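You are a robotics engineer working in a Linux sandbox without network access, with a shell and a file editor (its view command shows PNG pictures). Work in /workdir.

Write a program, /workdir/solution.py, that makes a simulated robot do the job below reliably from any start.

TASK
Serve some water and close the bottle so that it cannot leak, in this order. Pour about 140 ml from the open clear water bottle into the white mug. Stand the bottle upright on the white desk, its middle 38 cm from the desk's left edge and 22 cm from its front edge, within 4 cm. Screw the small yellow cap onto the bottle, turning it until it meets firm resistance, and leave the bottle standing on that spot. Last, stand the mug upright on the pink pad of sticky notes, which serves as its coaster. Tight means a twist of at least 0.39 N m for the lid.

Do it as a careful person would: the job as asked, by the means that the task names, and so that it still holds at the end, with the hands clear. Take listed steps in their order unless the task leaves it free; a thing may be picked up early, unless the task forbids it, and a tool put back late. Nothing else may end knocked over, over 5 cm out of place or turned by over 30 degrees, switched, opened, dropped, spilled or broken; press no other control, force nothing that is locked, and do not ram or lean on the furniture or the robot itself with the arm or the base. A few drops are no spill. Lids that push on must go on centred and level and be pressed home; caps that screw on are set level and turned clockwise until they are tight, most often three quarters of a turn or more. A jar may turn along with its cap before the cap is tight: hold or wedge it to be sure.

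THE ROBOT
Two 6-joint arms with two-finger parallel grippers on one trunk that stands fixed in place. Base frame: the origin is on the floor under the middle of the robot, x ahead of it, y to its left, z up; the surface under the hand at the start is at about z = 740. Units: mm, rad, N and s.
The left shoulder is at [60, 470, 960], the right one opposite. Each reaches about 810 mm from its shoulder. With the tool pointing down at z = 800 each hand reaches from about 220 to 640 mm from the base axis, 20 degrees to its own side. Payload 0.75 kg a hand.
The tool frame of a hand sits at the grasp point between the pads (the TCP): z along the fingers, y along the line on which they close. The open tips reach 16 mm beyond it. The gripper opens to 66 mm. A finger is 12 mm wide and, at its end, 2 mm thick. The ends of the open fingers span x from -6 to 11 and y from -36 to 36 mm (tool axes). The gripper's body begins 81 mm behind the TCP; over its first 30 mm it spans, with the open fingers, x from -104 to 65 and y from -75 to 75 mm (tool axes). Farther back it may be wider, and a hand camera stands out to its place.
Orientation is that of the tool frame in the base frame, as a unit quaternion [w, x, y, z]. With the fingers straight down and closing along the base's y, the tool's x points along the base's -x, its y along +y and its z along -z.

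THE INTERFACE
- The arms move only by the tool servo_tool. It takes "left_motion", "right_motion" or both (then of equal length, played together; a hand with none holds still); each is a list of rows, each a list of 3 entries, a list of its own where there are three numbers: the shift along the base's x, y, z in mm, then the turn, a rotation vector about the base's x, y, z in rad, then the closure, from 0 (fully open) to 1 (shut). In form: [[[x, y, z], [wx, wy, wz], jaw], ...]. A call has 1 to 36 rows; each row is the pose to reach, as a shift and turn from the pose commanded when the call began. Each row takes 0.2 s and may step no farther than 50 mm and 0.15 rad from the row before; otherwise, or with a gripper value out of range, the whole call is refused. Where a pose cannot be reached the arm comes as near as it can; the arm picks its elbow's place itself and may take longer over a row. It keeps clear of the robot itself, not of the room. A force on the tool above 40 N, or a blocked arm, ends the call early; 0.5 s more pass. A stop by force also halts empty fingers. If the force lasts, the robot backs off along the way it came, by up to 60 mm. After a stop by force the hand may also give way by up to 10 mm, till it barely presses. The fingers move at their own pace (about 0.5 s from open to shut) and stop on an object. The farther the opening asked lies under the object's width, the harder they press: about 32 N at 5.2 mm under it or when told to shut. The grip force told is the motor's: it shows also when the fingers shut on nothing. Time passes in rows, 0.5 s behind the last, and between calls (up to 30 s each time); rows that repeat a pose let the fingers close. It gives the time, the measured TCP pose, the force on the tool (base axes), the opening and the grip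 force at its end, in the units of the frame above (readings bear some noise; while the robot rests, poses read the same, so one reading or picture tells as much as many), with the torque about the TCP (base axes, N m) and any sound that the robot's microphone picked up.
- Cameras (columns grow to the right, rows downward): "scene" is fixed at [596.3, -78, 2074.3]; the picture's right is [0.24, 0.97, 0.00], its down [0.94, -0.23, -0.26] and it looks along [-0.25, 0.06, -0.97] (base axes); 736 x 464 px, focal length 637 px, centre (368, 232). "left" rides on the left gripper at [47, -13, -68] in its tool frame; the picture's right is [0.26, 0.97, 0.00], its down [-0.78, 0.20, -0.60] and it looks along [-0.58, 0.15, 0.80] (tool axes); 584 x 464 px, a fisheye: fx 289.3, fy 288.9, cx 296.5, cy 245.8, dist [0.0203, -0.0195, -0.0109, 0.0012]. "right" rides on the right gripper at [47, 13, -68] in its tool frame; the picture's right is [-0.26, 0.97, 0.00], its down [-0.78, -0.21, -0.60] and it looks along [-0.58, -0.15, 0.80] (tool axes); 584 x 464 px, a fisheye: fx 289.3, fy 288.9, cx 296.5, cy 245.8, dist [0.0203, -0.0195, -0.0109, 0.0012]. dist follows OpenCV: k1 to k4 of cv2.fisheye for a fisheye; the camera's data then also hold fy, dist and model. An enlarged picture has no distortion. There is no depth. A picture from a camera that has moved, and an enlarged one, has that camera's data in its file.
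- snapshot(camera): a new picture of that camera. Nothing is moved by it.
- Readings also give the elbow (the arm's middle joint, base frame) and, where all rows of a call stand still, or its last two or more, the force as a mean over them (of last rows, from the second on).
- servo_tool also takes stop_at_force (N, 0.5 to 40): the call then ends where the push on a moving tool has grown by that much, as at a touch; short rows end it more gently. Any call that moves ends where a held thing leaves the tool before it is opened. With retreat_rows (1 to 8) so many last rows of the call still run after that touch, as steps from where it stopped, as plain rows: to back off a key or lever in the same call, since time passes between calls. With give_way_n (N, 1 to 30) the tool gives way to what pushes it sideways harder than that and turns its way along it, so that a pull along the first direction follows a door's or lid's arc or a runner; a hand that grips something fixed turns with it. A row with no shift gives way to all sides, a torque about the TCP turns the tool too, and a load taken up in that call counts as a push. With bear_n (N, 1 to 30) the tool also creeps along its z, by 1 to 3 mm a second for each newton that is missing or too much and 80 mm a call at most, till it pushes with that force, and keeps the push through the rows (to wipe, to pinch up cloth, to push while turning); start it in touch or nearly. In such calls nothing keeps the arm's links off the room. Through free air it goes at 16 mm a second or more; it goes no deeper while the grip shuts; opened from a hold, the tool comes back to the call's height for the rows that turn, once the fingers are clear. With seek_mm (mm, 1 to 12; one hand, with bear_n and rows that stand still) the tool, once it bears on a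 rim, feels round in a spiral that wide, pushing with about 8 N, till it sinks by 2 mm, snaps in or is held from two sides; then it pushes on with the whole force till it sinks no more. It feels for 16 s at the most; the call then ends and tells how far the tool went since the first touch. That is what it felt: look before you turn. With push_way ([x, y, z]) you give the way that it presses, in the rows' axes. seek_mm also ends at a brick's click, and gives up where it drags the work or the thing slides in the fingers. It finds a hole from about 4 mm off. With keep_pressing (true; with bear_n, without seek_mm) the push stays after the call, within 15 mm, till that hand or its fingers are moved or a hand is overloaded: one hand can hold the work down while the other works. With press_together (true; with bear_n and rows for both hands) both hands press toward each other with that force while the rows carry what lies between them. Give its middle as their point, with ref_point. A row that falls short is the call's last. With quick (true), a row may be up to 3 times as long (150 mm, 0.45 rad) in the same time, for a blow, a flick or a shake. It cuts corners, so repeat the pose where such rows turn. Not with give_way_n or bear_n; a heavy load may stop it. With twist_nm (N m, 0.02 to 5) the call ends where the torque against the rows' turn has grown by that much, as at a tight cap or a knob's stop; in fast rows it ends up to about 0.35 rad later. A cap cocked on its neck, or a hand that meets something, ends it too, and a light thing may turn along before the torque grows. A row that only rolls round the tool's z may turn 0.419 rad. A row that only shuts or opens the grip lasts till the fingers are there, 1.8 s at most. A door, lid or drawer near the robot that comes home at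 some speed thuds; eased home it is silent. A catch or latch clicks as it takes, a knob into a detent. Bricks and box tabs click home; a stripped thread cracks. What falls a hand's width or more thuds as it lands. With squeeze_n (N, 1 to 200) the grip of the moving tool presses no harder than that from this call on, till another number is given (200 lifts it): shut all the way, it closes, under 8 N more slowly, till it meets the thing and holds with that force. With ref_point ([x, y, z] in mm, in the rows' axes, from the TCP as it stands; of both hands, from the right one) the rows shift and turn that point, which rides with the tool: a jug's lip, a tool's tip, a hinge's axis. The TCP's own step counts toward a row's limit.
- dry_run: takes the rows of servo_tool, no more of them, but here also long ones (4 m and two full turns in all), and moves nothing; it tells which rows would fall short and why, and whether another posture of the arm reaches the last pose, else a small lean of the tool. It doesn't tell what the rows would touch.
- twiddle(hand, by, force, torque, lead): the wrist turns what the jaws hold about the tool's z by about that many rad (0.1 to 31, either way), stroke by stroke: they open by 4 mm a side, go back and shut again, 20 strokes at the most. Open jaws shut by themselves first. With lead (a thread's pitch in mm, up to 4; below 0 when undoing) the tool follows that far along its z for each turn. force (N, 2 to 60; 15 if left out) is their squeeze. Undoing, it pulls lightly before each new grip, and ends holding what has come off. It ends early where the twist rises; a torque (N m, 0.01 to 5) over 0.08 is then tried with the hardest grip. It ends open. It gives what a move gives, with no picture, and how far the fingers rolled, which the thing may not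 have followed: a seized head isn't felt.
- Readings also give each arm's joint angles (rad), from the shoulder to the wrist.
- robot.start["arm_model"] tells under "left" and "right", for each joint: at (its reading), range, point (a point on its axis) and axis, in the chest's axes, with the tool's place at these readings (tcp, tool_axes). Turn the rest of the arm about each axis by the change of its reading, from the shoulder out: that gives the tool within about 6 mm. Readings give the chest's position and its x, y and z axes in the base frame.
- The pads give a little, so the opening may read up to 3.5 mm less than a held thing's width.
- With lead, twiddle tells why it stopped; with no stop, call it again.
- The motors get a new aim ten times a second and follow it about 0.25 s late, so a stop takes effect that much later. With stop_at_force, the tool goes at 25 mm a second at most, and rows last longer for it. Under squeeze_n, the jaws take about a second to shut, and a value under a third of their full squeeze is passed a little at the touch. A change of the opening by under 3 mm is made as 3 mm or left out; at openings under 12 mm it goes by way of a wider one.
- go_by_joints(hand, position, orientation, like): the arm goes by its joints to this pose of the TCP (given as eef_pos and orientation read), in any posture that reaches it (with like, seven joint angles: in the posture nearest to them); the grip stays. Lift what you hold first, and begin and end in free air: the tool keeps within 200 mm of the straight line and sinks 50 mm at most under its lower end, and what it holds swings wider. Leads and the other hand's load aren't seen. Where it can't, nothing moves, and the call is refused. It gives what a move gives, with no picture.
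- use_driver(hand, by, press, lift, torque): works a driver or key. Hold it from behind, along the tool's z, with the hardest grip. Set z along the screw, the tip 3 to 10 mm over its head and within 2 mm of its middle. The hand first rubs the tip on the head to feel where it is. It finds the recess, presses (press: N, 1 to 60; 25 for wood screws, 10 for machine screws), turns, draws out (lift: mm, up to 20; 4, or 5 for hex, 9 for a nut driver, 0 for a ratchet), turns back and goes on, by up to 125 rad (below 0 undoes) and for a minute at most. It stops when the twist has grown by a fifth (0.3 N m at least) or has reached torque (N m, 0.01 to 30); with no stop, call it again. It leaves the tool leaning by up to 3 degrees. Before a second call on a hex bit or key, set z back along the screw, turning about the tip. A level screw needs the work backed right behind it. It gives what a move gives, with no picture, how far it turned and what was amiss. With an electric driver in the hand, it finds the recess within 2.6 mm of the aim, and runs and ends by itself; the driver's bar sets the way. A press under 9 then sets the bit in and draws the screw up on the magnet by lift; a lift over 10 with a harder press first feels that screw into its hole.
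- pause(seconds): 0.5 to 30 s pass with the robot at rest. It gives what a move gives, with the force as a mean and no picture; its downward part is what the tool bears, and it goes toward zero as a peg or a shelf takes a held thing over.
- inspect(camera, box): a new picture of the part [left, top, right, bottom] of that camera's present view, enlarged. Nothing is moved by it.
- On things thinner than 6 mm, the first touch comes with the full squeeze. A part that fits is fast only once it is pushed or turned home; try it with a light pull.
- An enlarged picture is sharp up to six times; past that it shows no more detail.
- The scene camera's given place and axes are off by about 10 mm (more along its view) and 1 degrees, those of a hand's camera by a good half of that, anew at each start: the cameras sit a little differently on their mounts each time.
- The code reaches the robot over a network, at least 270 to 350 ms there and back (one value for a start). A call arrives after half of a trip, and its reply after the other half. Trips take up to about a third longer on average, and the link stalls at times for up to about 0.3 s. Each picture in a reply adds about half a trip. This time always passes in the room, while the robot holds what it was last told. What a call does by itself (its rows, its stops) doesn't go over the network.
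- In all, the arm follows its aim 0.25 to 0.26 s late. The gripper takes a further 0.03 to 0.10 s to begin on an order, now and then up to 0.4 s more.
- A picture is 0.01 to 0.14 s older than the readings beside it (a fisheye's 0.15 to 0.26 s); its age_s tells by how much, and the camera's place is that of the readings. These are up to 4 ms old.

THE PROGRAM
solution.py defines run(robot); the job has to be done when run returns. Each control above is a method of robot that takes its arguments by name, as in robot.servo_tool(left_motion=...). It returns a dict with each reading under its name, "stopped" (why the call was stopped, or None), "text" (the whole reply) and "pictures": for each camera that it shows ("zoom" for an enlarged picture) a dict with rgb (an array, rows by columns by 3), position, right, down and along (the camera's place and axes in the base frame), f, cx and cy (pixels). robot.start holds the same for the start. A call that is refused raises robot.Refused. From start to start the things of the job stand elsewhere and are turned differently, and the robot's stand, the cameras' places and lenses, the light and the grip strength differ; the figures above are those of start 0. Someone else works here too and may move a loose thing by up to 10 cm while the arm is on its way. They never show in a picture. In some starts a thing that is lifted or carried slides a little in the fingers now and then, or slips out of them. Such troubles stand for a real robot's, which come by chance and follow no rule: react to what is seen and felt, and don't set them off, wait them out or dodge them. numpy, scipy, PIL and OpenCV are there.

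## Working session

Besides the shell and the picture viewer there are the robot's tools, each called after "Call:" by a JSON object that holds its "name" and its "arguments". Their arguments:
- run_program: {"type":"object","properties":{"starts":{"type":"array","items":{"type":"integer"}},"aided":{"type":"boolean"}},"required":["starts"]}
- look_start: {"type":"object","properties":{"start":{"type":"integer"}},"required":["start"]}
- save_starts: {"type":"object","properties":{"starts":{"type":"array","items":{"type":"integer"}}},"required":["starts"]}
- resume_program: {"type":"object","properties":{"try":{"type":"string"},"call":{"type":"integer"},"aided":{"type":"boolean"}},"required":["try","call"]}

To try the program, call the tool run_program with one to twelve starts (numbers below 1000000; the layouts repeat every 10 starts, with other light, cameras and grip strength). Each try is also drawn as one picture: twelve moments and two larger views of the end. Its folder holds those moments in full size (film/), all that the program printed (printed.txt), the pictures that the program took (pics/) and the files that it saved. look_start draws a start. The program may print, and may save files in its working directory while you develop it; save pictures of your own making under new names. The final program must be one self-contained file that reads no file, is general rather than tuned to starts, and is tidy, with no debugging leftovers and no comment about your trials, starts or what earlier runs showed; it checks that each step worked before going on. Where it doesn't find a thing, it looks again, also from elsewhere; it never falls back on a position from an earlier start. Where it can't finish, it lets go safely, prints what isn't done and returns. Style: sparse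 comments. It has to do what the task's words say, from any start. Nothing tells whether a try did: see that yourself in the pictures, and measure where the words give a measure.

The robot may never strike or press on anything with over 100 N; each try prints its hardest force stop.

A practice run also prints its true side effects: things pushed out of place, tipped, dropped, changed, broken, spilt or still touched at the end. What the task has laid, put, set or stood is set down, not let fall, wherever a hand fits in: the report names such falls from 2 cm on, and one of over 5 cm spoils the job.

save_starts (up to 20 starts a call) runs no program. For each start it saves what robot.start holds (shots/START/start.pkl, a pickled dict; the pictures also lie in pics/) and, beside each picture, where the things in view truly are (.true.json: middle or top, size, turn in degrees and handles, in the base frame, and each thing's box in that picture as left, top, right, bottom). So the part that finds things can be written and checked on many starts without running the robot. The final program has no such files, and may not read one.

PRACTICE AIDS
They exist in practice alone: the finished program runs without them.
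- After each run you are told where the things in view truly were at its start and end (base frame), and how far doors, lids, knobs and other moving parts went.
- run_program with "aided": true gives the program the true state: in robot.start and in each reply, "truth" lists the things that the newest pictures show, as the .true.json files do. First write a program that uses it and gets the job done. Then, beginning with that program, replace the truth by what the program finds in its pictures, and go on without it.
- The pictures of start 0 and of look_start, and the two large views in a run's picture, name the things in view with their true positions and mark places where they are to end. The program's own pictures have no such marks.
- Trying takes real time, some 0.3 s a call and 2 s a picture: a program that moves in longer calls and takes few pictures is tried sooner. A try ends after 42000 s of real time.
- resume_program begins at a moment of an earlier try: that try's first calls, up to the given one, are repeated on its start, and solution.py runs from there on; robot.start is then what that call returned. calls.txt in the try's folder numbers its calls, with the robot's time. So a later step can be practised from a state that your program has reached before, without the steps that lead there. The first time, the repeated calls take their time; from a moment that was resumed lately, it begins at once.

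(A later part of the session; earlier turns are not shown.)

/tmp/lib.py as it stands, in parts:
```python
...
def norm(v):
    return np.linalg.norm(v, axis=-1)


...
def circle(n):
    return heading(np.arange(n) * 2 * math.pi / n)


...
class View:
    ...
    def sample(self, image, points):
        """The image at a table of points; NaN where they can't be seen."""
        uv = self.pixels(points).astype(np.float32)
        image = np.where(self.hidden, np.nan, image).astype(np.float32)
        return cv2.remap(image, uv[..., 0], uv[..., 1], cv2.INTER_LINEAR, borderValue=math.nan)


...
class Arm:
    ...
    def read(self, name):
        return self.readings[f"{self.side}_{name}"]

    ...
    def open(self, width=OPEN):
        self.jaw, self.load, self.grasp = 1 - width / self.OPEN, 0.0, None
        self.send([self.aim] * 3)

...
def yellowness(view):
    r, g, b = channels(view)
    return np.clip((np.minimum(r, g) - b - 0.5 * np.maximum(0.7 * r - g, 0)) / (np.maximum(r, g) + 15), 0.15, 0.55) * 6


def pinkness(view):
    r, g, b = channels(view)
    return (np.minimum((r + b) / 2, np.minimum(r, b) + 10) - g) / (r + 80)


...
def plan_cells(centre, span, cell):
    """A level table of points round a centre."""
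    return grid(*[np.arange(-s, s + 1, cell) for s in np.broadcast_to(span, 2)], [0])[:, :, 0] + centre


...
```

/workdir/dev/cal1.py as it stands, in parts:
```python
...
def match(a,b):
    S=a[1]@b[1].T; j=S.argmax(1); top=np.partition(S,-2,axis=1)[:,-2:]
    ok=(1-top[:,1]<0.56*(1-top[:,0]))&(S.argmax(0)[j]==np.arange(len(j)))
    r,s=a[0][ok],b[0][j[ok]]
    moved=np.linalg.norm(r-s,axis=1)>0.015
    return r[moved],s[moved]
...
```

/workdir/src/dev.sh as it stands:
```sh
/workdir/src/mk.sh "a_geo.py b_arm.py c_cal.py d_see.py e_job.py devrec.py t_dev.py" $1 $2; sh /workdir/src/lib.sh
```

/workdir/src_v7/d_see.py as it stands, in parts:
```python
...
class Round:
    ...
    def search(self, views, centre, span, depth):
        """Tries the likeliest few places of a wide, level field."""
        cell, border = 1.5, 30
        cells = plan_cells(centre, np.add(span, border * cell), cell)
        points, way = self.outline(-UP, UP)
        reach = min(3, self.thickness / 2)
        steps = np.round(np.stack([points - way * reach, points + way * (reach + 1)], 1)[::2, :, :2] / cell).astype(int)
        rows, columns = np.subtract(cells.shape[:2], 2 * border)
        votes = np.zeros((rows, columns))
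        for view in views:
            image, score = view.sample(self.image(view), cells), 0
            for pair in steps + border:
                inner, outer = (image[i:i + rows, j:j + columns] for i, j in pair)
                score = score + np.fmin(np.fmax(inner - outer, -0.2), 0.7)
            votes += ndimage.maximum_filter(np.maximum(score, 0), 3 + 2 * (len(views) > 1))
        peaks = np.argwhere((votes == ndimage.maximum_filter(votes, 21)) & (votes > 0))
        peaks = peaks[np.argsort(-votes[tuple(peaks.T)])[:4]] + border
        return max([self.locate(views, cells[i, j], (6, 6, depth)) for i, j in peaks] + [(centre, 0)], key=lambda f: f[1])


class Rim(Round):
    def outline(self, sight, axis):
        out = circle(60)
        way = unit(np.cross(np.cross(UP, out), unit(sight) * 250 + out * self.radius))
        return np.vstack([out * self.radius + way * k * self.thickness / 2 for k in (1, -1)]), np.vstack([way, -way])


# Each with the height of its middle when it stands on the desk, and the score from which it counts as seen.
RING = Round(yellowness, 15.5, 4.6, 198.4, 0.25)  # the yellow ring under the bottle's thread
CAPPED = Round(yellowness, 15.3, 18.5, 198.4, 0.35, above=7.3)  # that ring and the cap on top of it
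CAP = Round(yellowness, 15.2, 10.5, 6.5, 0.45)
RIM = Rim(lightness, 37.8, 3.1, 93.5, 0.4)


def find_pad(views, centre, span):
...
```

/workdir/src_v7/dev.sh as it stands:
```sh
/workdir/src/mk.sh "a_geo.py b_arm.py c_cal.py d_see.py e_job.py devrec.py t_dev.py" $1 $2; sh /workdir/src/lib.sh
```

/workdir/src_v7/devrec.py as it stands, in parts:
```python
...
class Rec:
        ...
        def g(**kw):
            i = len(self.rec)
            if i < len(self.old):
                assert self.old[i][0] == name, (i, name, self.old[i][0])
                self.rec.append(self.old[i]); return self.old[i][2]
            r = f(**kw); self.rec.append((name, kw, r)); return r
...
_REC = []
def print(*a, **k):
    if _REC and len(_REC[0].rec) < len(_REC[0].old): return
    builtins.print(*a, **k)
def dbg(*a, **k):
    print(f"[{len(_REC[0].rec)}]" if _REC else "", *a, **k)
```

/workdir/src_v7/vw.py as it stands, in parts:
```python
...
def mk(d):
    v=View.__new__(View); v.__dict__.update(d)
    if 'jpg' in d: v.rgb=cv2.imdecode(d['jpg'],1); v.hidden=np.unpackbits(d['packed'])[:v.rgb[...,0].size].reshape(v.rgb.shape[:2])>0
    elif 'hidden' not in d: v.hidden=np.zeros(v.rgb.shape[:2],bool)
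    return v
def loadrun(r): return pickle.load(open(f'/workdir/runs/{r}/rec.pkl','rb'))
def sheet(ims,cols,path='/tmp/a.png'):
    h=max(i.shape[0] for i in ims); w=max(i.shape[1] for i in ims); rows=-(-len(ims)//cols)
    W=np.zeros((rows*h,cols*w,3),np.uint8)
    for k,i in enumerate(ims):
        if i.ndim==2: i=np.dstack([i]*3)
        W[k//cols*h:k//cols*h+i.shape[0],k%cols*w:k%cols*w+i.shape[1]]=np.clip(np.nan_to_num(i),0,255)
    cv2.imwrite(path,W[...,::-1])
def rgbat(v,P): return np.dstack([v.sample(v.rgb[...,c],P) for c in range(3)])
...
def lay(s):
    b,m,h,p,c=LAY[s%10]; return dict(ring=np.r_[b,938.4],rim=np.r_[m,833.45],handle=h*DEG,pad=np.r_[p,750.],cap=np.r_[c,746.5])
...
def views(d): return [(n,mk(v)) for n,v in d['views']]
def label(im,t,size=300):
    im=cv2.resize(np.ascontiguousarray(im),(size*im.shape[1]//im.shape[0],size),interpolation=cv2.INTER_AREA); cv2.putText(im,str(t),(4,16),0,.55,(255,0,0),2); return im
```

View /tmp/a.png

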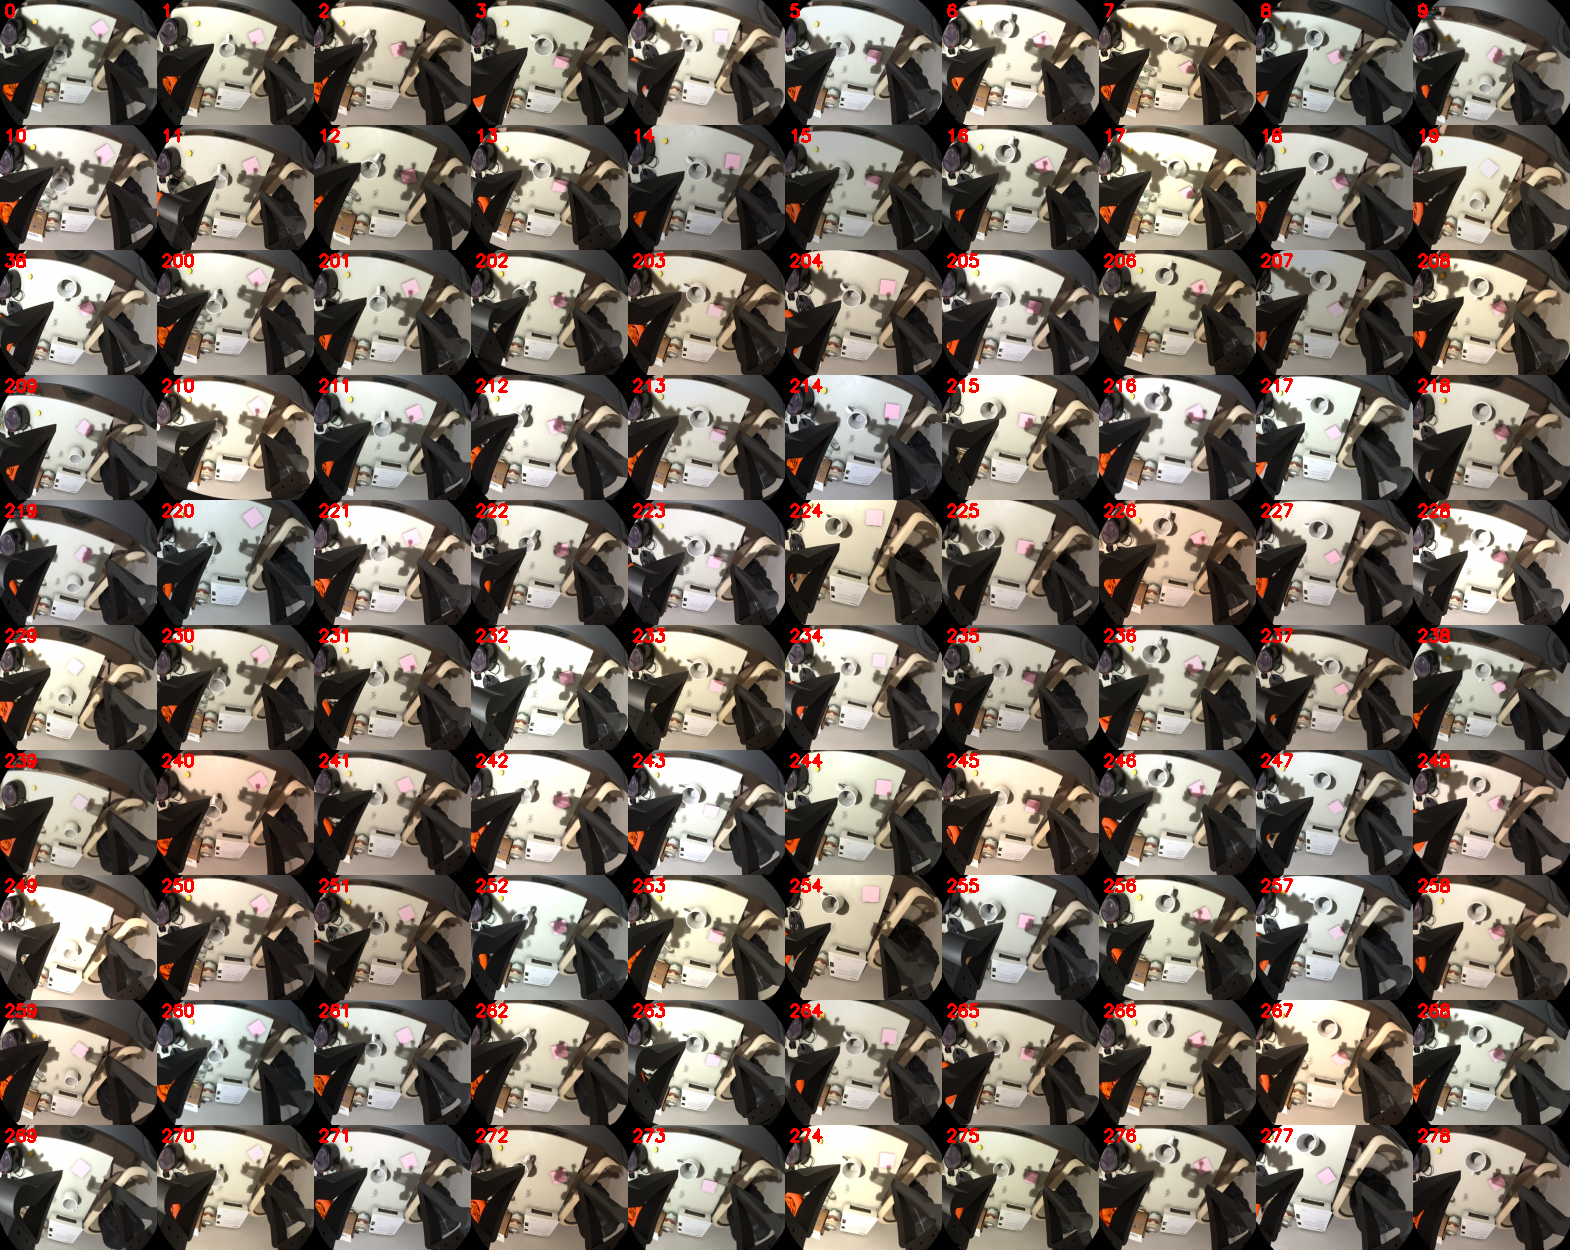

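```bash
cd /workdir; python3 - <<'E'
p='src/d_see.py'; s=open(p).read()
s=s.replace('''        peaks = np.argwhere((votes == ndimage.maximum_filter(votes, 21)) & (votes > 0))
''','''        votes = ndimage.gaussian_filter(votes, 1) - ndimage.gaussian_filter(votes, 10)
        peaks = np.argwhere((votes == ndimage.maximum_filter(votes, 21)) & (votes > 0))
''')
open(p,'w').write(s)
E
sh src/dev.sh; python3 /tmp/q5.py 2>&1 | grep -v Warn
```

```text
1 0 {'st': 0.44, 'sf': 0.46, 'ft': 0.57, 'ff': 0.56, 'zt': 0.48, 'zf': 0.42}
1 0.6 {'st': 0.38, 'sf': 0.2, 'ft': 0.47, 'ff': 0.3, 'zt': 0.28, 'zf': 0.14}
1 1 {'st': 0.34, 'sf': 0.09, 'ft': 0.41, 'ff': 0.21, 'zt': 0.14, 'zf': 0.08}
1 1.5 {'st': 0.29, 'sf': -0.06, 'ft': 0.32, 'ff': 0.1, 'zt': -0.02, 'zf': 0.0}
2 0.6 {'st': 0.4, 'sf': 0.27, 'ft': 0.51, 'ff': 0.37, 'zt': 0.34, 'zf': 0.21}
2 1 {'st': 0.38, 'sf': 0.2, 'ft': 0.46, 'ff': 0.32, 'zt': 0.25, 'zf': 0.13}
2 1.5 {'st': 0.35, 'sf': 0.11, 'ft': 0.41, 'ff': 0.25, 'zt': 0.14, 'zf': 0.08}
3 0.6 {'st': 0.41, 'sf': 0.31, 'ft': 0.53, 'ff': 0.41, 'zt': 0.38, 'zf': 0.26}
3 1 {'st': 0.4, 'sf': 0.26, 'ft': 0.5, 'ff': 0.36, 'zt': 0.31, 'zf': 0.18}
3 1.5 {'st': 0.37, 'sf': 0.2, 'ft': 0.46, 'ff': 0.32, 'zt': 0.23, 'zf': 0.12}
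```

View /tmp/a.png

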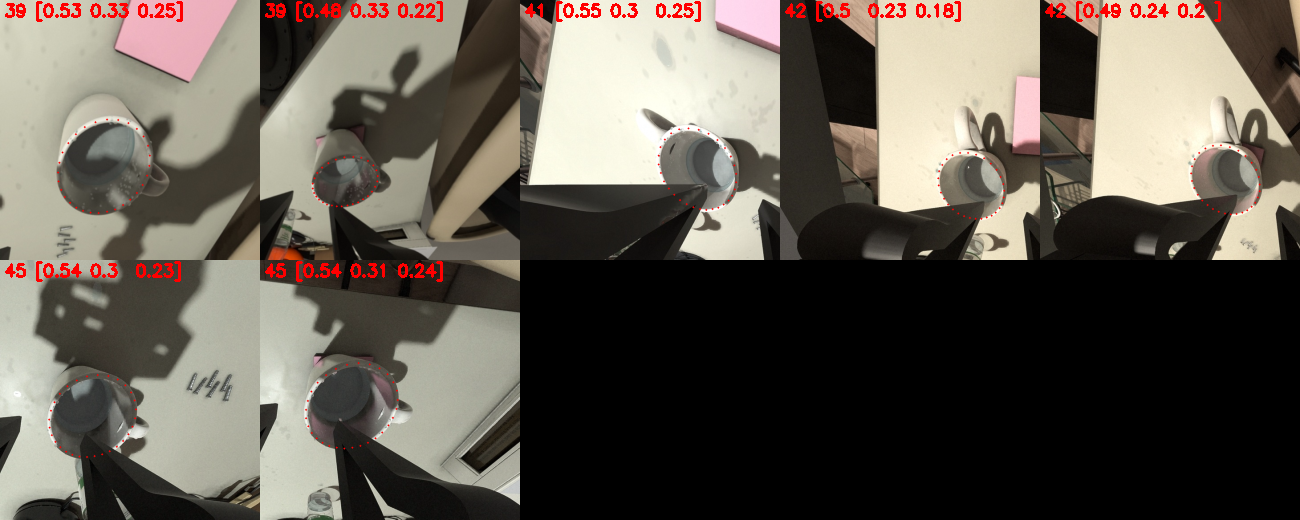

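```bash
cd /workdir; python3 - <<'E'
p='src/d_see.py'; s=open(p).read()
s=s.replace('''np.vstack([way, -way])

''','''np.vstack([way, -way])

    def locate(self, views, *where):
        """Clutter has as much contrast along the outline as across it, so that is taken off the score."""
        place, score = super().locate(views, *where)
        lines = [v.sample(self.image(v), [place + circle(160 if v.dist is None else 50) * self.radius]) for v in views]
        rough = np.tanh(np.abs(np.diff(lines)))
        return place, score - np.nansum(rough) / max(np.isfinite(rough).sum(), 1)

''')
s=s.replace("RIM = Rim(lightness, 37.8, 3.1, 93.5, 0.4)","RIM = Rim(lightness, 37.8, 3.1, 93.5, 0.2)")
open(p,'w').write(s)
p='src/devrec.py'; s=open(p).read()
s=s.replace('''    print(f"[{len(_REC[0].rec)}]" if _REC else "", *a, **k)''','''    if _REC:
        if len(_REC[0].rec) >= len(_REC[0].old):
            with open('dbg.txt', 'a') as f: builtins.print(f"[{len(_REC[0].rec)}]", *a, **k, file=f)
    else: print(*a, **k)''')
s=s.replace('''    builtins.print(*a, **k)
def dbg''','''    builtins.print(*a, **k)
    if _REC: dbg(*a, **k)
def dbg''')
open(p,'w').write(s)
E
sh src/dev.sh; cat > /tmp/q6.py <<'E'
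import sys,glob,re; sys.path.insert(0,'/workdir/src')
from vw import *
for f in sorted(glob.glob(f'/workdir/runs/{sys.argv[1]}*/rec.pkl')):
    run=f.split('/')[3]; s=int(run.split('start')[1]); d=loadrun(run); T=lay(s)
    V=[v for n,v in views(d)][:18] if 'views' in d else [mk(v) for v in d['V']['survey']]
    out=[]
    for sh,k in ((RIM,'rim'),(RING,'ring'),(CAP,'cap')):
        c=[]; 
        def loc(*a): r=type(sh).locate(sh,*a); c.append(r); return r
        sh.locate=loc; sh.search(V,np.array([440,20,740+sh.height]),(260,330),9); del sh.locate
        out.append(k+' '+' '.join(('*' if norm(p-T[k])<14 else '')+f'{x:.2f}' for p,x in c))
    print(s,' | '.join(out))
E
python3 /tmp/q6.py 032
```

```text
100 rim *0.49 -0.03 -0.06 -0.08 | ring *0.49 0.06 0.07 0.08 | cap *0.72 0.05 0.04 0.04
38 rim *0.33 -0.07 -0.08 -0.12 | ring *0.47 0.06 0.03 0.09 | cap *0.53 0.07 0.03 0.08
39 rim *0.48 -0.04 -0.04 -0.03 | ring *0.42 0.02 0.05 0.03 | cap *0.78 0.09 0.09 0.10
40 rim *0.59 -0.08 -0.06 -0.07 | ring *0.49 0.04 0.04 0.03 | cap *0.81 0.05 0.10 0.11
41 rim *0.53 -0.07 -0.06 -0.11 | ring *0.48 0.05 0.04 0.02 | cap *0.80 0.07 0.04 0.08
42 rim *0.47 -0.05 -0.08 -0.09 | ring *0.44 0.04 0.04 0.04 | cap *0.62 0.10 0.05 0.07
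44 rim *0.53 -0.06 -0.14 -0.12 | ring *0.44 0.03 0.04 0.02 | cap *0.77 0.05 0.12 0.05
45 rim *0.55 0.05 -0.08 -0.06 | ring *0.50 0.25 0.09 0.05 | cap *0.81 0.11 0.12 0.06
```

Call:
{"name": "run_program", "arguments": {"starts": [249,228,243,38,267,226,271,224], "aided": true}}

```text
start 249: the program ran to its end; ended at 485 s after 247 calls; force stops 0; side effects: none; picture: runs/037_start249/film.png
truly, at the start (base frame, mm): water bottle middle [624.0, -82.0, 846.0], turned -151.0 degrees; mug middle [553.0, 161.0, 787.0], turned 31.0 degrees; white desk top top [630.0, -550.0, 740.0], turned -90.0 degrees; sticky notes middle [367.0, 155.0, 745.0], turned -21.0 degrees; wax heater lid middle [396.0, -294.0, 847.0], turned -90.0 degrees; lid middle [350.0, -140.0, 746.0], turned -90.0 degrees; wax heater middle [396.0, -294.0, 783.0], turned -90.0 degrees; heater dial middle [362.0, -382.0, 786.0], turned to 0.0 degrees (shut 0.0, open 240.0); wax heater cord middle [481.0, -308.0, 747.0]; wax heater plug middle [556.0, -297.0, 760.0], turned -72.0 degrees; screw middle [578.0, 55.0, 742.0], turned -83.0 degrees; screw middle [592.0, 51.0, 742.0], turned -100.0 degrees; screw middle [603.0, 60.0, 742.0], turned -88.0 degrees; screw middle [613.0, 48.0, 742.0], turned -95.0 degrees; screw middle [625.0, 57.0, 742.0], turned -80.0 degrees
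truly, at the end (base frame, mm): water bottle middle [464.0, -100.0, 846.0], turned -174.0 degrees; mug middle [373.0, 162.0, 797.0], turned 34.0 degrees; white desk top top [630.0, -550.0, 740.0], turned -90.0 degrees; sticky notes middle [367.0, 155.0, 745.0], turned -21.0 degrees; wax heater lid middle [396.0, -294.0, 847.0], turned -90.0 degrees; heater dial middle [362.0, -382.0, 786.0], turned to 0.0 degrees (shut 0.0, open 240.0); wax heater middle [396.0, -294.0, 783.0], turned -90.0 degrees; lid middle [464.0, -100.0, 950.0], turned 113.0 degrees; bag of terminals middle [447.0, -636.0, 787.0], turned -90.0 degrees; wax heater cord middle [481.0, -308.0, 747.0]
truly, parts that move: heater dial turns from 0 (shut) to 240 (open) degrees: 0 at the start, 0 to 0 on the way, 0 at the end; carton flap turns from 0 (shut) to 170 (open) degrees: 26.9 at the start, 26.9 to 26.9 on the way, 26.9 at the end
The mug holds about 146 ml.
Done.

start 228: the program ran to its end; ended at 502 s after 247 calls; force stops 0; side effects: none; picture: runs/037_start228/film.png
truly, at the start (base frame, mm): water bottle middle [611.0, -23.0, 846.0], turned 83.0 degrees; mug middle [368.0, 129.0, 787.0], turned -1.0 degrees; white desk top top [630.0, -500.0, 740.0], turned -90.0 degrees; sticky notes middle [452.0, 261.0, 745.0], turned -134.0 degrees; wax heater lid middle [396.0, -244.0, 847.0], turned -90.0 degrees; lid middle [350.0, -90.0, 746.0], turned -90.0 degrees; wax heater middle [396.0, -244.0, 783.0], turned -90.0 degrees; heater dial middle [362.0, -332.0, 786.0], turned to 0.0 degrees (shut 0.0, open 240.0); wax heater cord middle [481.0, -258.0, 747.0]; wax heater plug middle [557.0, -247.0, 760.0], turned -72.0 degrees
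truly, at the end (base frame, mm): water bottle middle [448.0, -36.0, 846.0], turned 41.0 degrees; mug middle [464.0, 262.0, 797.0], turned 3.0 degrees; white desk top top [630.0, -500.0, 740.0], turned -90.0 degrees; sticky notes middle [452.0, 261.0, 745.0], turned -133.0 degrees; wax heater lid middle [396.0, -244.0, 847.0], turned -90.0 degrees; heater dial middle [362.0, -332.0, 786.0], turned to 0.0 degrees (shut 0.0, open 240.0); bag of terminals middle [447.0, -586.0, 787.0], turned -90.0 degrees; wax heater middle [396.0, -244.0, 783.0], turned -90.0 degrees; lid middle [448.0, -36.0, 950.0], turned 99.0 degrees; wax heater cord middle [481.0, -258.0, 747.0]
truly, parts that move: heater dial turns from 0 (shut) to 240 (open) degrees: 0 at the start, 0 to 0 on the way, 0 at the end; carton flap turns from 0 (shut) to 170 (open) degrees: 26.9 at the start, 26.9 to 26.9 on the way, 26.9 at the end
The mug holds about 142 ml.
Done.

start 243: the program ran to its end; ended at 418 s after 218 calls; force stops 0; side effects: none; picture: runs/037_start243/film.png
truly, at the start (base frame, mm): water bottle middle [596.0, -137.0, 846.0], turned -10.0 degrees; mug middle [346.0, 20.0, 787.0], turned -109.0 degrees; white desk top top [580.0, -600.0, 740.0], turned -90.0 degrees; sticky notes middle [448.0, 153.0, 745.0], turned 92.0 degrees; wax heater lid middle [346.0, -344.0, 847.0], turned -90.0 degrees; lid middle [300.0, -190.0, 746.0], turned -90.0 degrees; wax heater middle [346.0, -344.0, 783.0], turned -90.0 degrees; heater dial middle [312.0, -432.0, 786.0], turned to 0.0 degrees (shut 0.0, open 240.0); wax heater cord middle [431.0, -358.0, 747.0]; wax heater plug middle [507.0, -347.0, 760.0], turned -72.0 degrees
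truly, at the end (base frame, mm): water bottle middle [422.0, -130.0, 846.0], turned 2.0 degrees; mug middle [441.0, 149.0, 797.0], turned -115.0 degrees; white desk top top [580.0, -600.0, 740.0], turned -90.0 degrees; sticky notes middle [448.0, 153.0, 745.0], turned 92.0 degrees; wax heater lid middle [346.0, -344.0, 847.0], turned -90.0 degrees; heater dial middle [312.0, -432.0, 786.0], turned to 0.0 degrees (shut 0.0, open 240.0); lid middle [422.0, -130.0, 950.0], turned 141.0 degrees; wax heater middle [346.0, -344.0, 783.0], turned -90.0 degrees; wax heater cord middle [431.0, -358.0, 747.0]; wax heater plug middle [507.0, -347.0, 760.0], turned -72.0 degrees; bag of terminals middle [397.0, -686.0, 787.0], turned -90.0 degrees
truly, parts that move: heater dial turns from 0 (shut) to 240 (open) degrees: 0 at the start, 0 to 0 on the way, 0 at the end; carton flap turns from 0 (shut) to 170 (open) degrees: 26.9 at the start, 26.9 to 26.9 on the way, 26.9 at the end
The mug holds about 138 ml.
Done.

start 38: the program ran to its end; ended at 493 s after 247 calls; force stops 0; side effects: none; picture: runs/037_start38/film.png
truly, at the start (base frame, mm): water bottle middle [611.0, -23.0, 846.0], turned 84.0 degrees; mug middle [368.0, 129.0, 787.0], turned -1.0 degrees; white desk top top [630.0, -500.0, 740.0], turned -90.0 degrees; sticky notes middle [452.0, 261.0, 745.0], turned -134.0 degrees; bag of terminals middle [447.0, -586.0, 787.0], turned -90.0 degrees; clear zip bag middle [427.0, -792.0, 749.0], its own corners [[325.0, -718.0, 744.0], [313.0, -837.0, 741.0], [518.0, -881.0, 740.0], [530.0, -764.0, 779.0]], 74% lying open; stiff cable offcut middle [370.0, -975.0, 769.0], turned -90.0 degrees; lid middle [350.0, -90.0, 746.0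], turned -90.0 degrees; screw middle [578.0, 105.0, 742.0], turned -83.0 degrees; screw middle [592.0, 101.0, 742.0], turned -100.0 degrees; screw middle [603.0, 110.0, 742.0], turned -88.0 degrees
truly, at the end (base frame, mm): water bottle middle [445.0, -36.0, 846.0], turned 40.0 degrees; mug middle [465.0, 265.0, 797.0], turned 5.0 degrees; white desk top top [630.0, -500.0, 740.0], turned -90.0 degrees; sticky notes middle [452.0, 261.0, 745.0], turned -133.0 degrees; wax heater lid middle [396.0, -244.0, 847.0], turned -90.0 degrees; heater dial middle [362.0, -332.0, 786.0], turned to 0.0 degrees (shut 0.0, open 240.0); bag of terminals middle [447.0, -586.0, 787.0], turned -90.0 degrees; wax heater middle [396.0, -244.0, 783.0], turned -90.0 degrees; lid middle [445.0, -36.0, 950.0], turned 89.0 degrees; wax heater cord middle [481.0, -258.0, 747.0]
truly, parts that move: heater dial turns from 0 (shut) to 240 (open) degrees: 0 at the start, 0 to 0 on the way, 0 at the end; carton flap turns from 0 (shut) to 170 (open) degrees: 26.9 at the start, 26.9 to 26.9 on the way, 26.9 at the end
The mug holds about 136 ml.
Done.

start 267: the program ran to its end; ended at 710 s after 333 calls; force stops 0; side effects: none; picture: runs/037_start267/film.png
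truly, at the start (base frame, mm): water bottle middle [561.0, -19.0, 846.0], turned 86.0 degrees; mug middle [332.0, 101.0, 787.0], turned -97.0 degrees; sticky notes middle [498.0, 224.0, 745.0], turned -134.0 degrees; wax heater lid middle [346.0, -294.0, 847.0], turned -90.0 degrees; lid middle [300.0, -140.0, 746.0], turned -90.0 degrees; wax heater middle [346.0, -294.0, 783.0], turned -90.0 degrees; heater dial middle [312.0, -382.0, 786.0], turned to 0.0 degrees (shut 0.0, open 240.0); wax heater cord middle [431.0, -308.0, 747.0]; wax heater plug middle [507.0, -297.0, 760.0], turned -72.0 degrees; mouse middle [608.0, -226.0, 761.0], turned -82.0 degrees; round mouse mat middle [575.0, -273.0, 741.0], turned -90.0 degrees; mouse cord middle [630.0, -186.0, 752.0]; silver striped mouse middle [615.0, -303.0, 761.0], turned -76.0 degrees
truly, at the end (base frame, mm): water bottle middle [409.0, -86.0, 846.0], turned 50.0 degrees; mug middle [490.0, 218.0, 797.0], turned -163.0 degrees; white desk top top [580.0, -550.0, 740.0], turned -90.0 degrees; sticky notes middle [498.0, 224.0, 745.0], turned -134.0 degrees; wax heater lid middle [346.0, -294.0, 847.0], turned -90.0 degrees; heater dial middle [312.0, -382.0, 786.0], turned to 0.0 degrees (shut 0.0, open 240.0); wax heater middle [346.0, -294.0, 783.0], turned -90.0 degrees; lid middle [409.0, -86.0, 950.0], turned 151.0 degrees; bag of terminals middle [397.0, -636.0, 787.0], turned -90.0 degrees; wax heater cord middle [431.0, -308.0, 747.0]; wax heater plug middle [507.0, -297.0, 760.0], turned -72.0 degrees
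truly, parts that move: heater dial turns from 0 (shut) to 240 (open) degrees: 0 at the start, 0 to 0 on the way, 0 at the end; carton flap turns from 0 (shut) to 170 (open) degrees: 26.9 at the start, 26.9 to 26.9 on the way, 26.9 at the end
The mug holds about 138 ml.
Trouble while standing the mug on the pad: the pad wasn't found again
Trouble while standing the mug on the pad: the pad wasn't found again
Done.

start 226: the program ran to its end; ended at 451 s after 227 calls; force stops 0; side effects: none; picture: runs/037_start226/film.png
truly, at the start (base frame, mm): water bottle middle [503.0, -165.0, 846.0], turned -2.0 degrees; mug middle [284.0, -34.0, 787.0], turned 166.0 degrees; sticky notes middle [337.0, 152.0, 745.0], turned -45.0 degrees; wax heater lid middle [346.0, -344.0, 847.0], turned -90.0 degrees; lid middle [300.0, -190.0, 746.0], turned -90.0 degrees; wax heater middle [346.0, -344.0, 783.0], turned -90.0 degrees; heater dial middle [312.0, -432.0, 786.0], turned to 0.0 degrees (shut 0.0, open 240.0); wax heater cord middle [431.0, -358.0, 747.0]; wax heater plug middle [507.0, -347.0, 760.0], turned -72.0 degrees
truly, at the end (base frame, mm): water bottle middle [426.0, -132.0, 846.0], turned 17.0 degrees; mug middle [339.0, 140.0, 797.0], turned -88.0 degrees; sticky notes middle [337.0, 152.0, 745.0], turned -45.0 degrees; wax heater lid middle [346.0, -344.0, 847.0], turned -90.0 degrees; heater dial middle [312.0, -432.0, 786.0], turned to 0.0 degrees (shut 0.0, open 240.0); lid middle [426.0, -132.0, 950.0], turned 141.0 degrees; wax heater middle [346.0, -344.0, 783.0], turned -90.0 degrees; wax heater cord middle [431.0, -358.0, 747.0]; wax heater plug middle [507.0, -347.0, 760.0], turned -72.0 degrees; bag of terminals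 middle [397.0, -686.0, 787.0], turned -90.0 degrees
truly, parts that move: heater dial turns from 0 (shut) to 240 (open) degrees: 0 at the start, 0 to 0 on the way, 0 at the end; carton flap turns from 0 (shut) to 170 (open) degrees: 26.9 at the start, 26.9 to 26.9 on the way, 26.9 at the end
The mug holds about 140 ml.
Done.

start 271: the program ran to its end; ended at 434 s after 221 calls; force stops 0; side effects: none; picture: runs/037_start271/film.png
truly, at the start (base frame, mm): water bottle middle [468.0, -136.0, 846.0], turned -86.0 degrees; mug middle [375.0, 53.0, 787.0], turned -170.0 degrees; sticky notes middle [305.0, 196.0, 745.0], turned 42.0 degrees; wax heater lid middle [346.0, -294.0, 847.0], turned -90.0 degrees; wax heater middle [346.0, -294.0, 783.0], turned -90.0 degrees; lid middle [300.0, -140.0, 746.0], turned -90.0 degrees; heater dial middle [312.0, -382.0, 786.0], turned to 0.0 degrees (shut 0.0, open 240.0); wax heater cord middle [431.0, -308.0, 747.0]; wax heater plug middle [507.0, -297.0, 760.0], turned -72.0 degrees
truly, at the end (base frame, mm): water bottle middle [420.0, -87.0, 846.0], turned -47.0 degrees; mug middle [298.0, 185.0, 797.0], turned -107.0 degrees; white desk top top [580.0, -550.0, 740.0], turned -90.0 degrees; sticky notes middle [305.0, 196.0, 745.0], turned 42.0 degrees; wax heater lid middle [346.0, -294.0, 847.0], turned -90.0 degrees; heater dial middle [312.0, -382.0, 786.0], turned to 0.0 degrees (shut 0.0, open 240.0); wax heater middle [346.0, -294.0, 783.0], turned -90.0 degrees; lid middle [420.0, -87.0, 950.0], turned 149.0 degrees; bag of terminals middle [397.0, -636.0, 787.0], turned -90.0 degrees; wax heater cord middle [431.0, -308.0, 747.0]; wax heater plug middle [507.0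, -297.0, 760.0], turned -72.0 degrees
truly, parts that move: heater dial turns from 0 (shut) to 240 (open) degrees: 0 at the start, 0 to 0 on the way, 0 at the end; carton flap turns from 0 (shut) to 170 (open) degrees: 26.9 at the start, 26.9 to 26.9 on the way, 26.9 at the end
The mug holds about 140 ml.
Done.

start 224: the program ran to its end; ended at 433 s after 225 calls; force stops 0; side effects: none; picture: runs/037_start224/film.png
truly, at the start (base frame, mm): water bottle middle [606.0, -20.0, 846.0], turned 177.0 degrees; mug middle [388.0, 100.0, 787.0], turned -126.0 degrees; white desk top top [580.0, -500.0, 740.0], turned -90.0 degrees; sticky notes middle [330.0, 268.0, 745.0], turned 102.0 degrees; bag of terminals middle [397.0, -586.0, 787.0], turned -90.0 degrees; clear zip bag middle [377.0, -792.0, 749.0], its own corners [[275.0, -718.0, 744.0], [263.0, -837.0, 741.0], [468.0, -881.0, 740.0], [479.0, -764.0, 779.0]], 74% lying open; stiff cable offcut middle [320.0, -975.0, 769.0], turned -90.0 degrees; right alt key middle [633.0, -684.0, 764.0], slid to -0.0 (shut 0.0, open 3.0); right fn key middle [634.0, -706.0, 764.0], slid to -0.0 (shut 0.0, open 3.0); menu key middle [634.0, -728.0, 764.0], slid to -0.0 (shut 0.0, open 3.0); right ctrl key middle [634.0, -751.0, 764.0], slid to -0.0 (shut 0.0, open 3.0); space key middle [632.0, -617.0, 764.0], slid to -0.0 (shut 0.0, open 3.0); left arrow key middle [635.0, -777.0, 764.0], slid to -0.0 (shut 0.0, open 3.0); dot key middle [651.0, -685.0, 764.0], slid to -0.0 (shut 0.0, open 3.0); slash key middle [652.0, -703.0, 764.0], slid to -0.0 (shut 0.0, open 3.0); down arrow key middle [635.0, -795.0, 764.0], slid to -0.0 (shut 0.0, open 3.0)
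truly, at the end (base frame, mm): water bottle middle [407.0, -50.0, 846.0], turned 176.0 degrees; mug middle [322.0, 260.0, 797.0], turned -129.0 degrees; white desk top top [580.0, -500.0, 740.0], turned -90.0 degrees; sticky notes middle [330.0, 268.0, 745.0], turned 102.0 degrees; wax heater lid middle [346.0, -244.0, 847.0], turned -90.0 degrees; heater dial middle [312.0, -332.0, 786.0], turned to 0.0 degrees (shut 0.0, open 240.0); bag of terminals middle [397.0, -586.0, 787.0], turned -90.0 degrees; wax heater middle [346.0, -244.0, 783.0], turned -90.0 degrees; lid middle [407.0, -50.0, 950.0], turned 129.0 degrees; wax heater cord middle [431.0, -258.0, 747.0]; wax heater plug middle [507.0, -247.0, 760.0], turned -72.0 degrees
truly, parts that move: right alt key slides from 0 (shut) to 3 (open) mm: -0 at the start, -0 to -0 on the way, -0 at the end; right fn key slides from 0 (shut) to 3 (open) mm: -0 at the start, -0 to -0 on the way, -0 at the end; menu key slides from 0 (shut) to 3 (open) mm: -0 at the start, -0 to -0 on the way, -0 at the end; right ctrl key slides from 0 (shut) to 3 (open) mm: -0 at the start, -0 to -0 on the way, -0 at the end; space key slides from 0 (shut) to 3 (open) mm: -0 at the start, -0 to -0 on the way, -0 at the end; left arrow key slides from 0 (shut) to 3 (open) mm: -0 at the start, -0 to -0 on the way, -0 at the end; dot key slides from 0 (shut) to 3 (open) mm: -0 at the start, -0 to -0 on the way, -0 at the end; slash key slides from 0 (shut) to 3 (open) mm: -0 at the start, -0 to -0 on the way, -0 at the end
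The mug holds about 133 ml.
Done.
```

```bash
cd /workdir; cat > /tmp/st.py <<'E'
import sys,glob,re,numpy as np
for f in sorted(sum([glob.glob(f'/workdir/runs/{a}*/dbg.txt') for a in sys.argv[1:]],[])):
    L=open(f).read().replace('\n ',' ').split('\n'); o={}
    def add(k,v): o.setdefault(k,[]).append(float(v))
    pads=[];g=[];sl=[];tw=None;pr=[]
    for l in L:
        if m:=re.match(r'\[\d+\] (bottle|mug|cap) \[.*\] (\S+)',l): add('s'+m[1][0],m[2])
        if m:=re.match(r'\[\d+\] look \w+ (\w+) \[.*\] (\S+) (True|False)',l): add('l'+m[1][0],m[2])
        if m:=re.match(r'\[\d+\] gauge \[.*\] (\S+) (\S+) (\S+)',l): add('g',m[1]); g.append((float(m[2]),float(m[3])))
        if m:=re.match(r'\[\d+\] handle (\S+)',l): add('h',m[1])
        if m:=re.match(r'\[\d+\] slide \[(.*)\] (\S+)',l): add('sl',m[2]); sl.append(round(float(m[1].split()[2])))
        if m:=re.match(r'\[\d+\] align \[.*?\] (\S+) \[.*\] (\S+)',l): add('ac',m[1]); add('ar',m[2])
        if m:=re.match(r'\[\d+\] turn (\d+) (\S+)',l): tw=m[1]+':'+m[2]
        if m:=re.match(r'\[\d+\] (pressed|felt) \[(.*?)\]',l): pr.append(m[1][0]+m[2].split()[2])
        if 'pad None' in l: pads.append('None')
    wet=[s for d,s in g if s>.014]; dry=[s for d,s in g if s<=.014]
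    print(f.split('/')[3][4:],' '.join(f'{k}{min(v):.2f}' for k,v in o.items()),'dry',max(dry+[0]),'wet',min([s for d,s in g[-8:]]+[1]),'slide',sl,tw,pr,pads)
E
python3 /tmp/st.py 037; grep -E "pad|find" runs/037_start267/dbg.txt
cat > /tmp/q7.py <<'E'
import sys,glob,re; sys.path.insert(0,'/workdir/src')
from vw import *
ims=[]
for run,s,lo in (('037_start267',267,200),('032_start42',42,226)):
    d=loadrun(run); A=[(n,v) for n,v in views(d) if v.dist is not None and n>lo]; T=lay(s)
    for n,v in A[:11 if s==267 else 1]:
        P=plan_cells(T['pad'],100,1); ims+=[np.vstack([label(np.nan_to_num(rgbat(v,P)).astype(np.uint8),f'{n} {v.side}',130),label(np.dstack([np.clip(np.nan_to_num(v.sample(pinkness(v),P))*1500+128,0,255)]*3).astype(np.uint8),'',130)])]
sheet(ims,12)
E
python3 /tmp/q7.py
```

```text
start224 sb0.55 sm0.52 sc0.82 h0.57 lb0.56 sl0.64 lm0.46 g0.72 lc0.87 ac0.90 ar0.45 dry 0.009 wet 0.022 slide [1] 262:0.64 ['p-0.51'] []
start226 sb0.52 sm0.54 sc0.71 h0.32 lb0.63 sl0.61 lm0.43 g0.66 lc0.89 ac0.84 ar0.46 dry 0.004 wet 0.019 slide [1] 262:0.56 ['p-1.14'] []
start228 sb0.50 sm0.37 sc0.62 h0.50 lb0.46 sl0.63 lm0.12 g0.68 lc0.65 ac0.89 ar0.42 dry 0.004 wet 0.037 slide [0] 297:0.65 ['p6.', 'p6.15', 'f0.05'] []
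start243 sb0.49 sm0.53 sc0.69 h0.50 lb0.59 sl0.59 lm0.36 g0.64 lc0.89 ac0.90 ar0.38 dry 0.005 wet 0.024 slide [2] 267:0.6 ['p-1.04'] []
start249 sb0.45 sm0.39 sc0.59 h0.12 lm0.25 lb0.55 sl0.61 g0.69 lc0.70 ac0.81 ar0.38 dry 0.003 wet 0.031 slide [0] 270:0.66 ['p-0.86'] []
start267 sb0.48 sm0.40 sc0.47 h0.47 lb0.76 sl0.69 lm0.33 g0.67 lc0.87 ac0.82 ar0.50 dry 0.003 wet 0.023 slide [1] 261:0.65 ['p6.16', 'f-0.3'] ['None', 'None', 'None']
start271 sb0.51 sm0.45 sc0.70 h0.42 lb0.62 sl0.61 lm0.48 g0.64 lc0.88 ac0.81 ar0.44 dry 0.007 wet 0.048 slide [1] 262:0.6 ['p-0.31'] []
start38 sb0.53 sm0.34 sc0.58 h0.37 lb0.54 sl0.66 lm0.18 g0.64 lc0.64 ac0.89 ar0.42 dry 0.003 wet 0.057 slide [0] 309:0.66 ['p-0.66'] ['None']
[0] == finding the things 0.0
[42] pad [498.  224.  750.7] goal [420.65 -79.81 740.7 ]
[187] find bottle [409.85 -84.54 940.46] 0.6066373261538419
[188] == standing the mug on the pad 370.6
[198] pad None [498.  224.  750.7]
[217] Trouble while standing the mug on the pad: the pad wasn't found again
[217] == standing the mug on the pad 437.9
[248] pad None [497.  223.  750.7]
[267] Trouble while standing the mug on the pad: the pad wasn't found again
[267] == standing the mug on the pad 557.6
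[298] pad None [496.  222.  750.7]
[332] find bottle [409.95 -84.44 940.14] 0.5454261194575917
```

View /tmp/a.png

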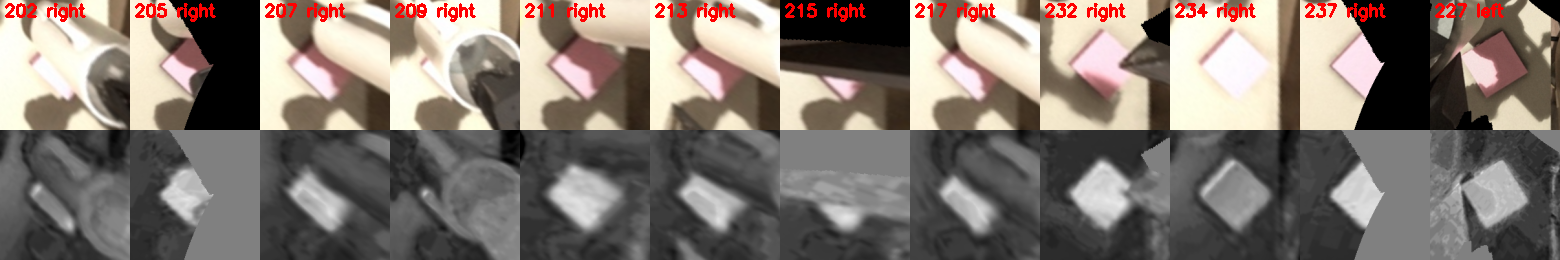

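```bash
cd /workdir; for s in 228 38 249; do echo $s; grep -E "look \w+ mug|find mug|took mug" runs/037_start$s/dbg.txt; done; for s in 228 267; do grep -E -A1 "took bottle|align|pressed|felt" runs/037_start$s/dbg.txt | tail -8 | cut -c1-250; done; grep turn runs/037_start38/dbg.txt | cut -c1-22 | tr '\n' ' '
```

```text
228
[56] look left mug [348.33 130.43 835.97] [ 1.32 -0.52  0.  ] 0.89 False
[208] look left mug [348.73 130.93 835.97] [0.4 0.5 0. ] 0.4 False
[210] look left mug [348.52 131.3  835.97] [-0.21  0.37  0.  ] 0.24 False
[218] took mug 4.8 [ 0.53 -0.77 -2.  ] -80.0 -1.0
[232] look left mug [446.28 261.78 844.38] [ 3.18 -0.21  0.  ] 0.12 False
[238] find mug [442.69 263.73 845.56] 0.5535528659820558
38
[59] look left mug [347.69 129.5  836.26] [ 0.67 -1.72  0.  ] 0.82 False
[205] look left mug [347.92 130.08 836.26] [0.23 0.58 0.  ] 0.4 False
[207] look left mug [347.69 130.05 836.26] [-0.22 -0.03  0.  ] 0.28 False
[211] took mug 5.1 [ 0.44  0.67 -0.48] -80.0 -1.0
[232] look left mug [444.54 262.73 845.17] [ 0.89 -1.42  0.  ] 0.18 False
[238] find mug [441.86 266.05 847.63] 0.6351987132789396
249
[44] look left mug [539.68 149.39 836.16] [-1.11  1.48  0.  ] 0.74 False
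[46] look left mug [540.08 149.55 836.16] [0.4  0.16 0.  ] 0.59 False
[49] took mug 4.8 [-1.35 -0.04 -1.61] -29.999999999999996 -0.9659258262890683
[62] look left mug [455.32  93.05 834.61] [-5.37 -0.    0.  ] 0.46 False
[77] look left mug [457.81  91.7  834.61] [ 2.49 -1.35  0.  ] 0.94 False
[211] look left mug [456.72  94.06 834.61] [-1.09  2.36  0.  ] 0.3 False
[213] look left mug [455.98  93.49 834.61] [-0.74 -0.57  0.  ] 0.32 False
[221] took mug 6.0 [ 0.91 -0.17 -1.56] -10.0 -0.9659258262890683
[235] look left mug [361.65 146.91 844.61] [-1.16  2.46  0.  ] 0.25 False
--
[152] took bottle 55.7 [ 0.25 -0.47 -0.5 ] -27.536139730470005 -0.13917310096006547
[155] align [-4.52  0.24  3.68] 0.9 [2.84 2.36 0.  ] 0.43
[161] pressed [3.28 2.64 6.  ] [13.4, 11.9, 18.3]
[164] align [-1.6  -0.    1.84] 0.89 [1.24 2.68 0.  ] 0.42
[170] pressed [1.52 3.58 6.15] [14.7, 12.4, 18.6]
[171] felt [ 0.67 -0.24  0.05] stopped in row 2 (right hand): it sank and bears again, or is held from two sides; the commanded pose is now the measured one
[173] turn 60 0.06 None [ 1.71 -0.92  1.16] [-0.01, -0.09, -0.11] 55.0
[49] took bottle 55.9 [-0.74  0.09  1.88] 12.112041818915023 -0.25881904510252074
[53] slide [2.48 1.95 1.16] 0.69
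--
[150] took bottle 54.7 [-0.17 -0.01 -1.21] -32.213798279631554 -0.13917310096006547
[154] align [-0.4  1.4  0.8] 0.82 [-2.56 -2.16  0.  ] 0.5
[160] pressed [-0.94  0.62  6.16] [16.4, 16.8, 11.7]
[161] felt [-3.23 -5.1  -0.3 ] stopped in row 2 (right hand): it sank and bears again, or is held from two sides; the commanded pose is now the measured one
[163] turn 18 -0.1 stopped in row 7 (right hand): the torque grew by the amount asked; the commanded pose is now the measured one [0.39 0.56 0.68] [-0.04, 0.13, -0.17] 54.3
[167] turn 60 -0.06 No [168] turn 95 0.02 Non [173] turn 155 -0.05 N [174] turn 215 -0.0 No [175] turn 225 0.07 No [180] turn 285 0.48 No [181] turn 289 0.28 No [182] turn 293 0.15 No [183] turn 297 -0.27 s [184] turn 301 0.45 No [185] turn 305 0.54 No [186] turn 309 0.66 No 
```

```bash
cd /workdir; cat > /tmp/q8.py <<'E'
import sys,glob,re; sys.path.insert(0,'/workdir/src')
from vw import *
ims=[]
R={s:dict(views(loadrun(f'037_start{s}'))) for s in (228,38,267,249)}
for s,n in ((228,210),(228,232),(38,232),(249,211)): ims.append(label(R[s][n].rgb,f'{s} {n}',330))
n38=int(re.search(r'\[(\d+)\] pad None',open('/workdir/runs/037_start38/dbg.txt').read())[1])
for s,n in ((267,198),(38,n38)):
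    v=R[s][n]; P=plan_cells(lay(s)['pad'],100,1); ims+=[label(np.nan_to_num(rgbat(v,P)).astype(np.uint8),f'{s} {n}',330),label(np.dstack([np.clip(np.nan_to_num(v.sample(pinkness(v),P))*1500+128,0,255)]*3).astype(np.uint8),'',330)]
for s,n in ((267,154),(228,155)):
    v=R[s][n]; ims+=[label(v.rgb,f'{s} {n}',330),label(np.dstack([yellowness(v)*75]*3).astype(np.uint8),'',330)]
sheet(ims,4)
E
python3 /tmp/q8.py && echo ok
```

```text
ok
```

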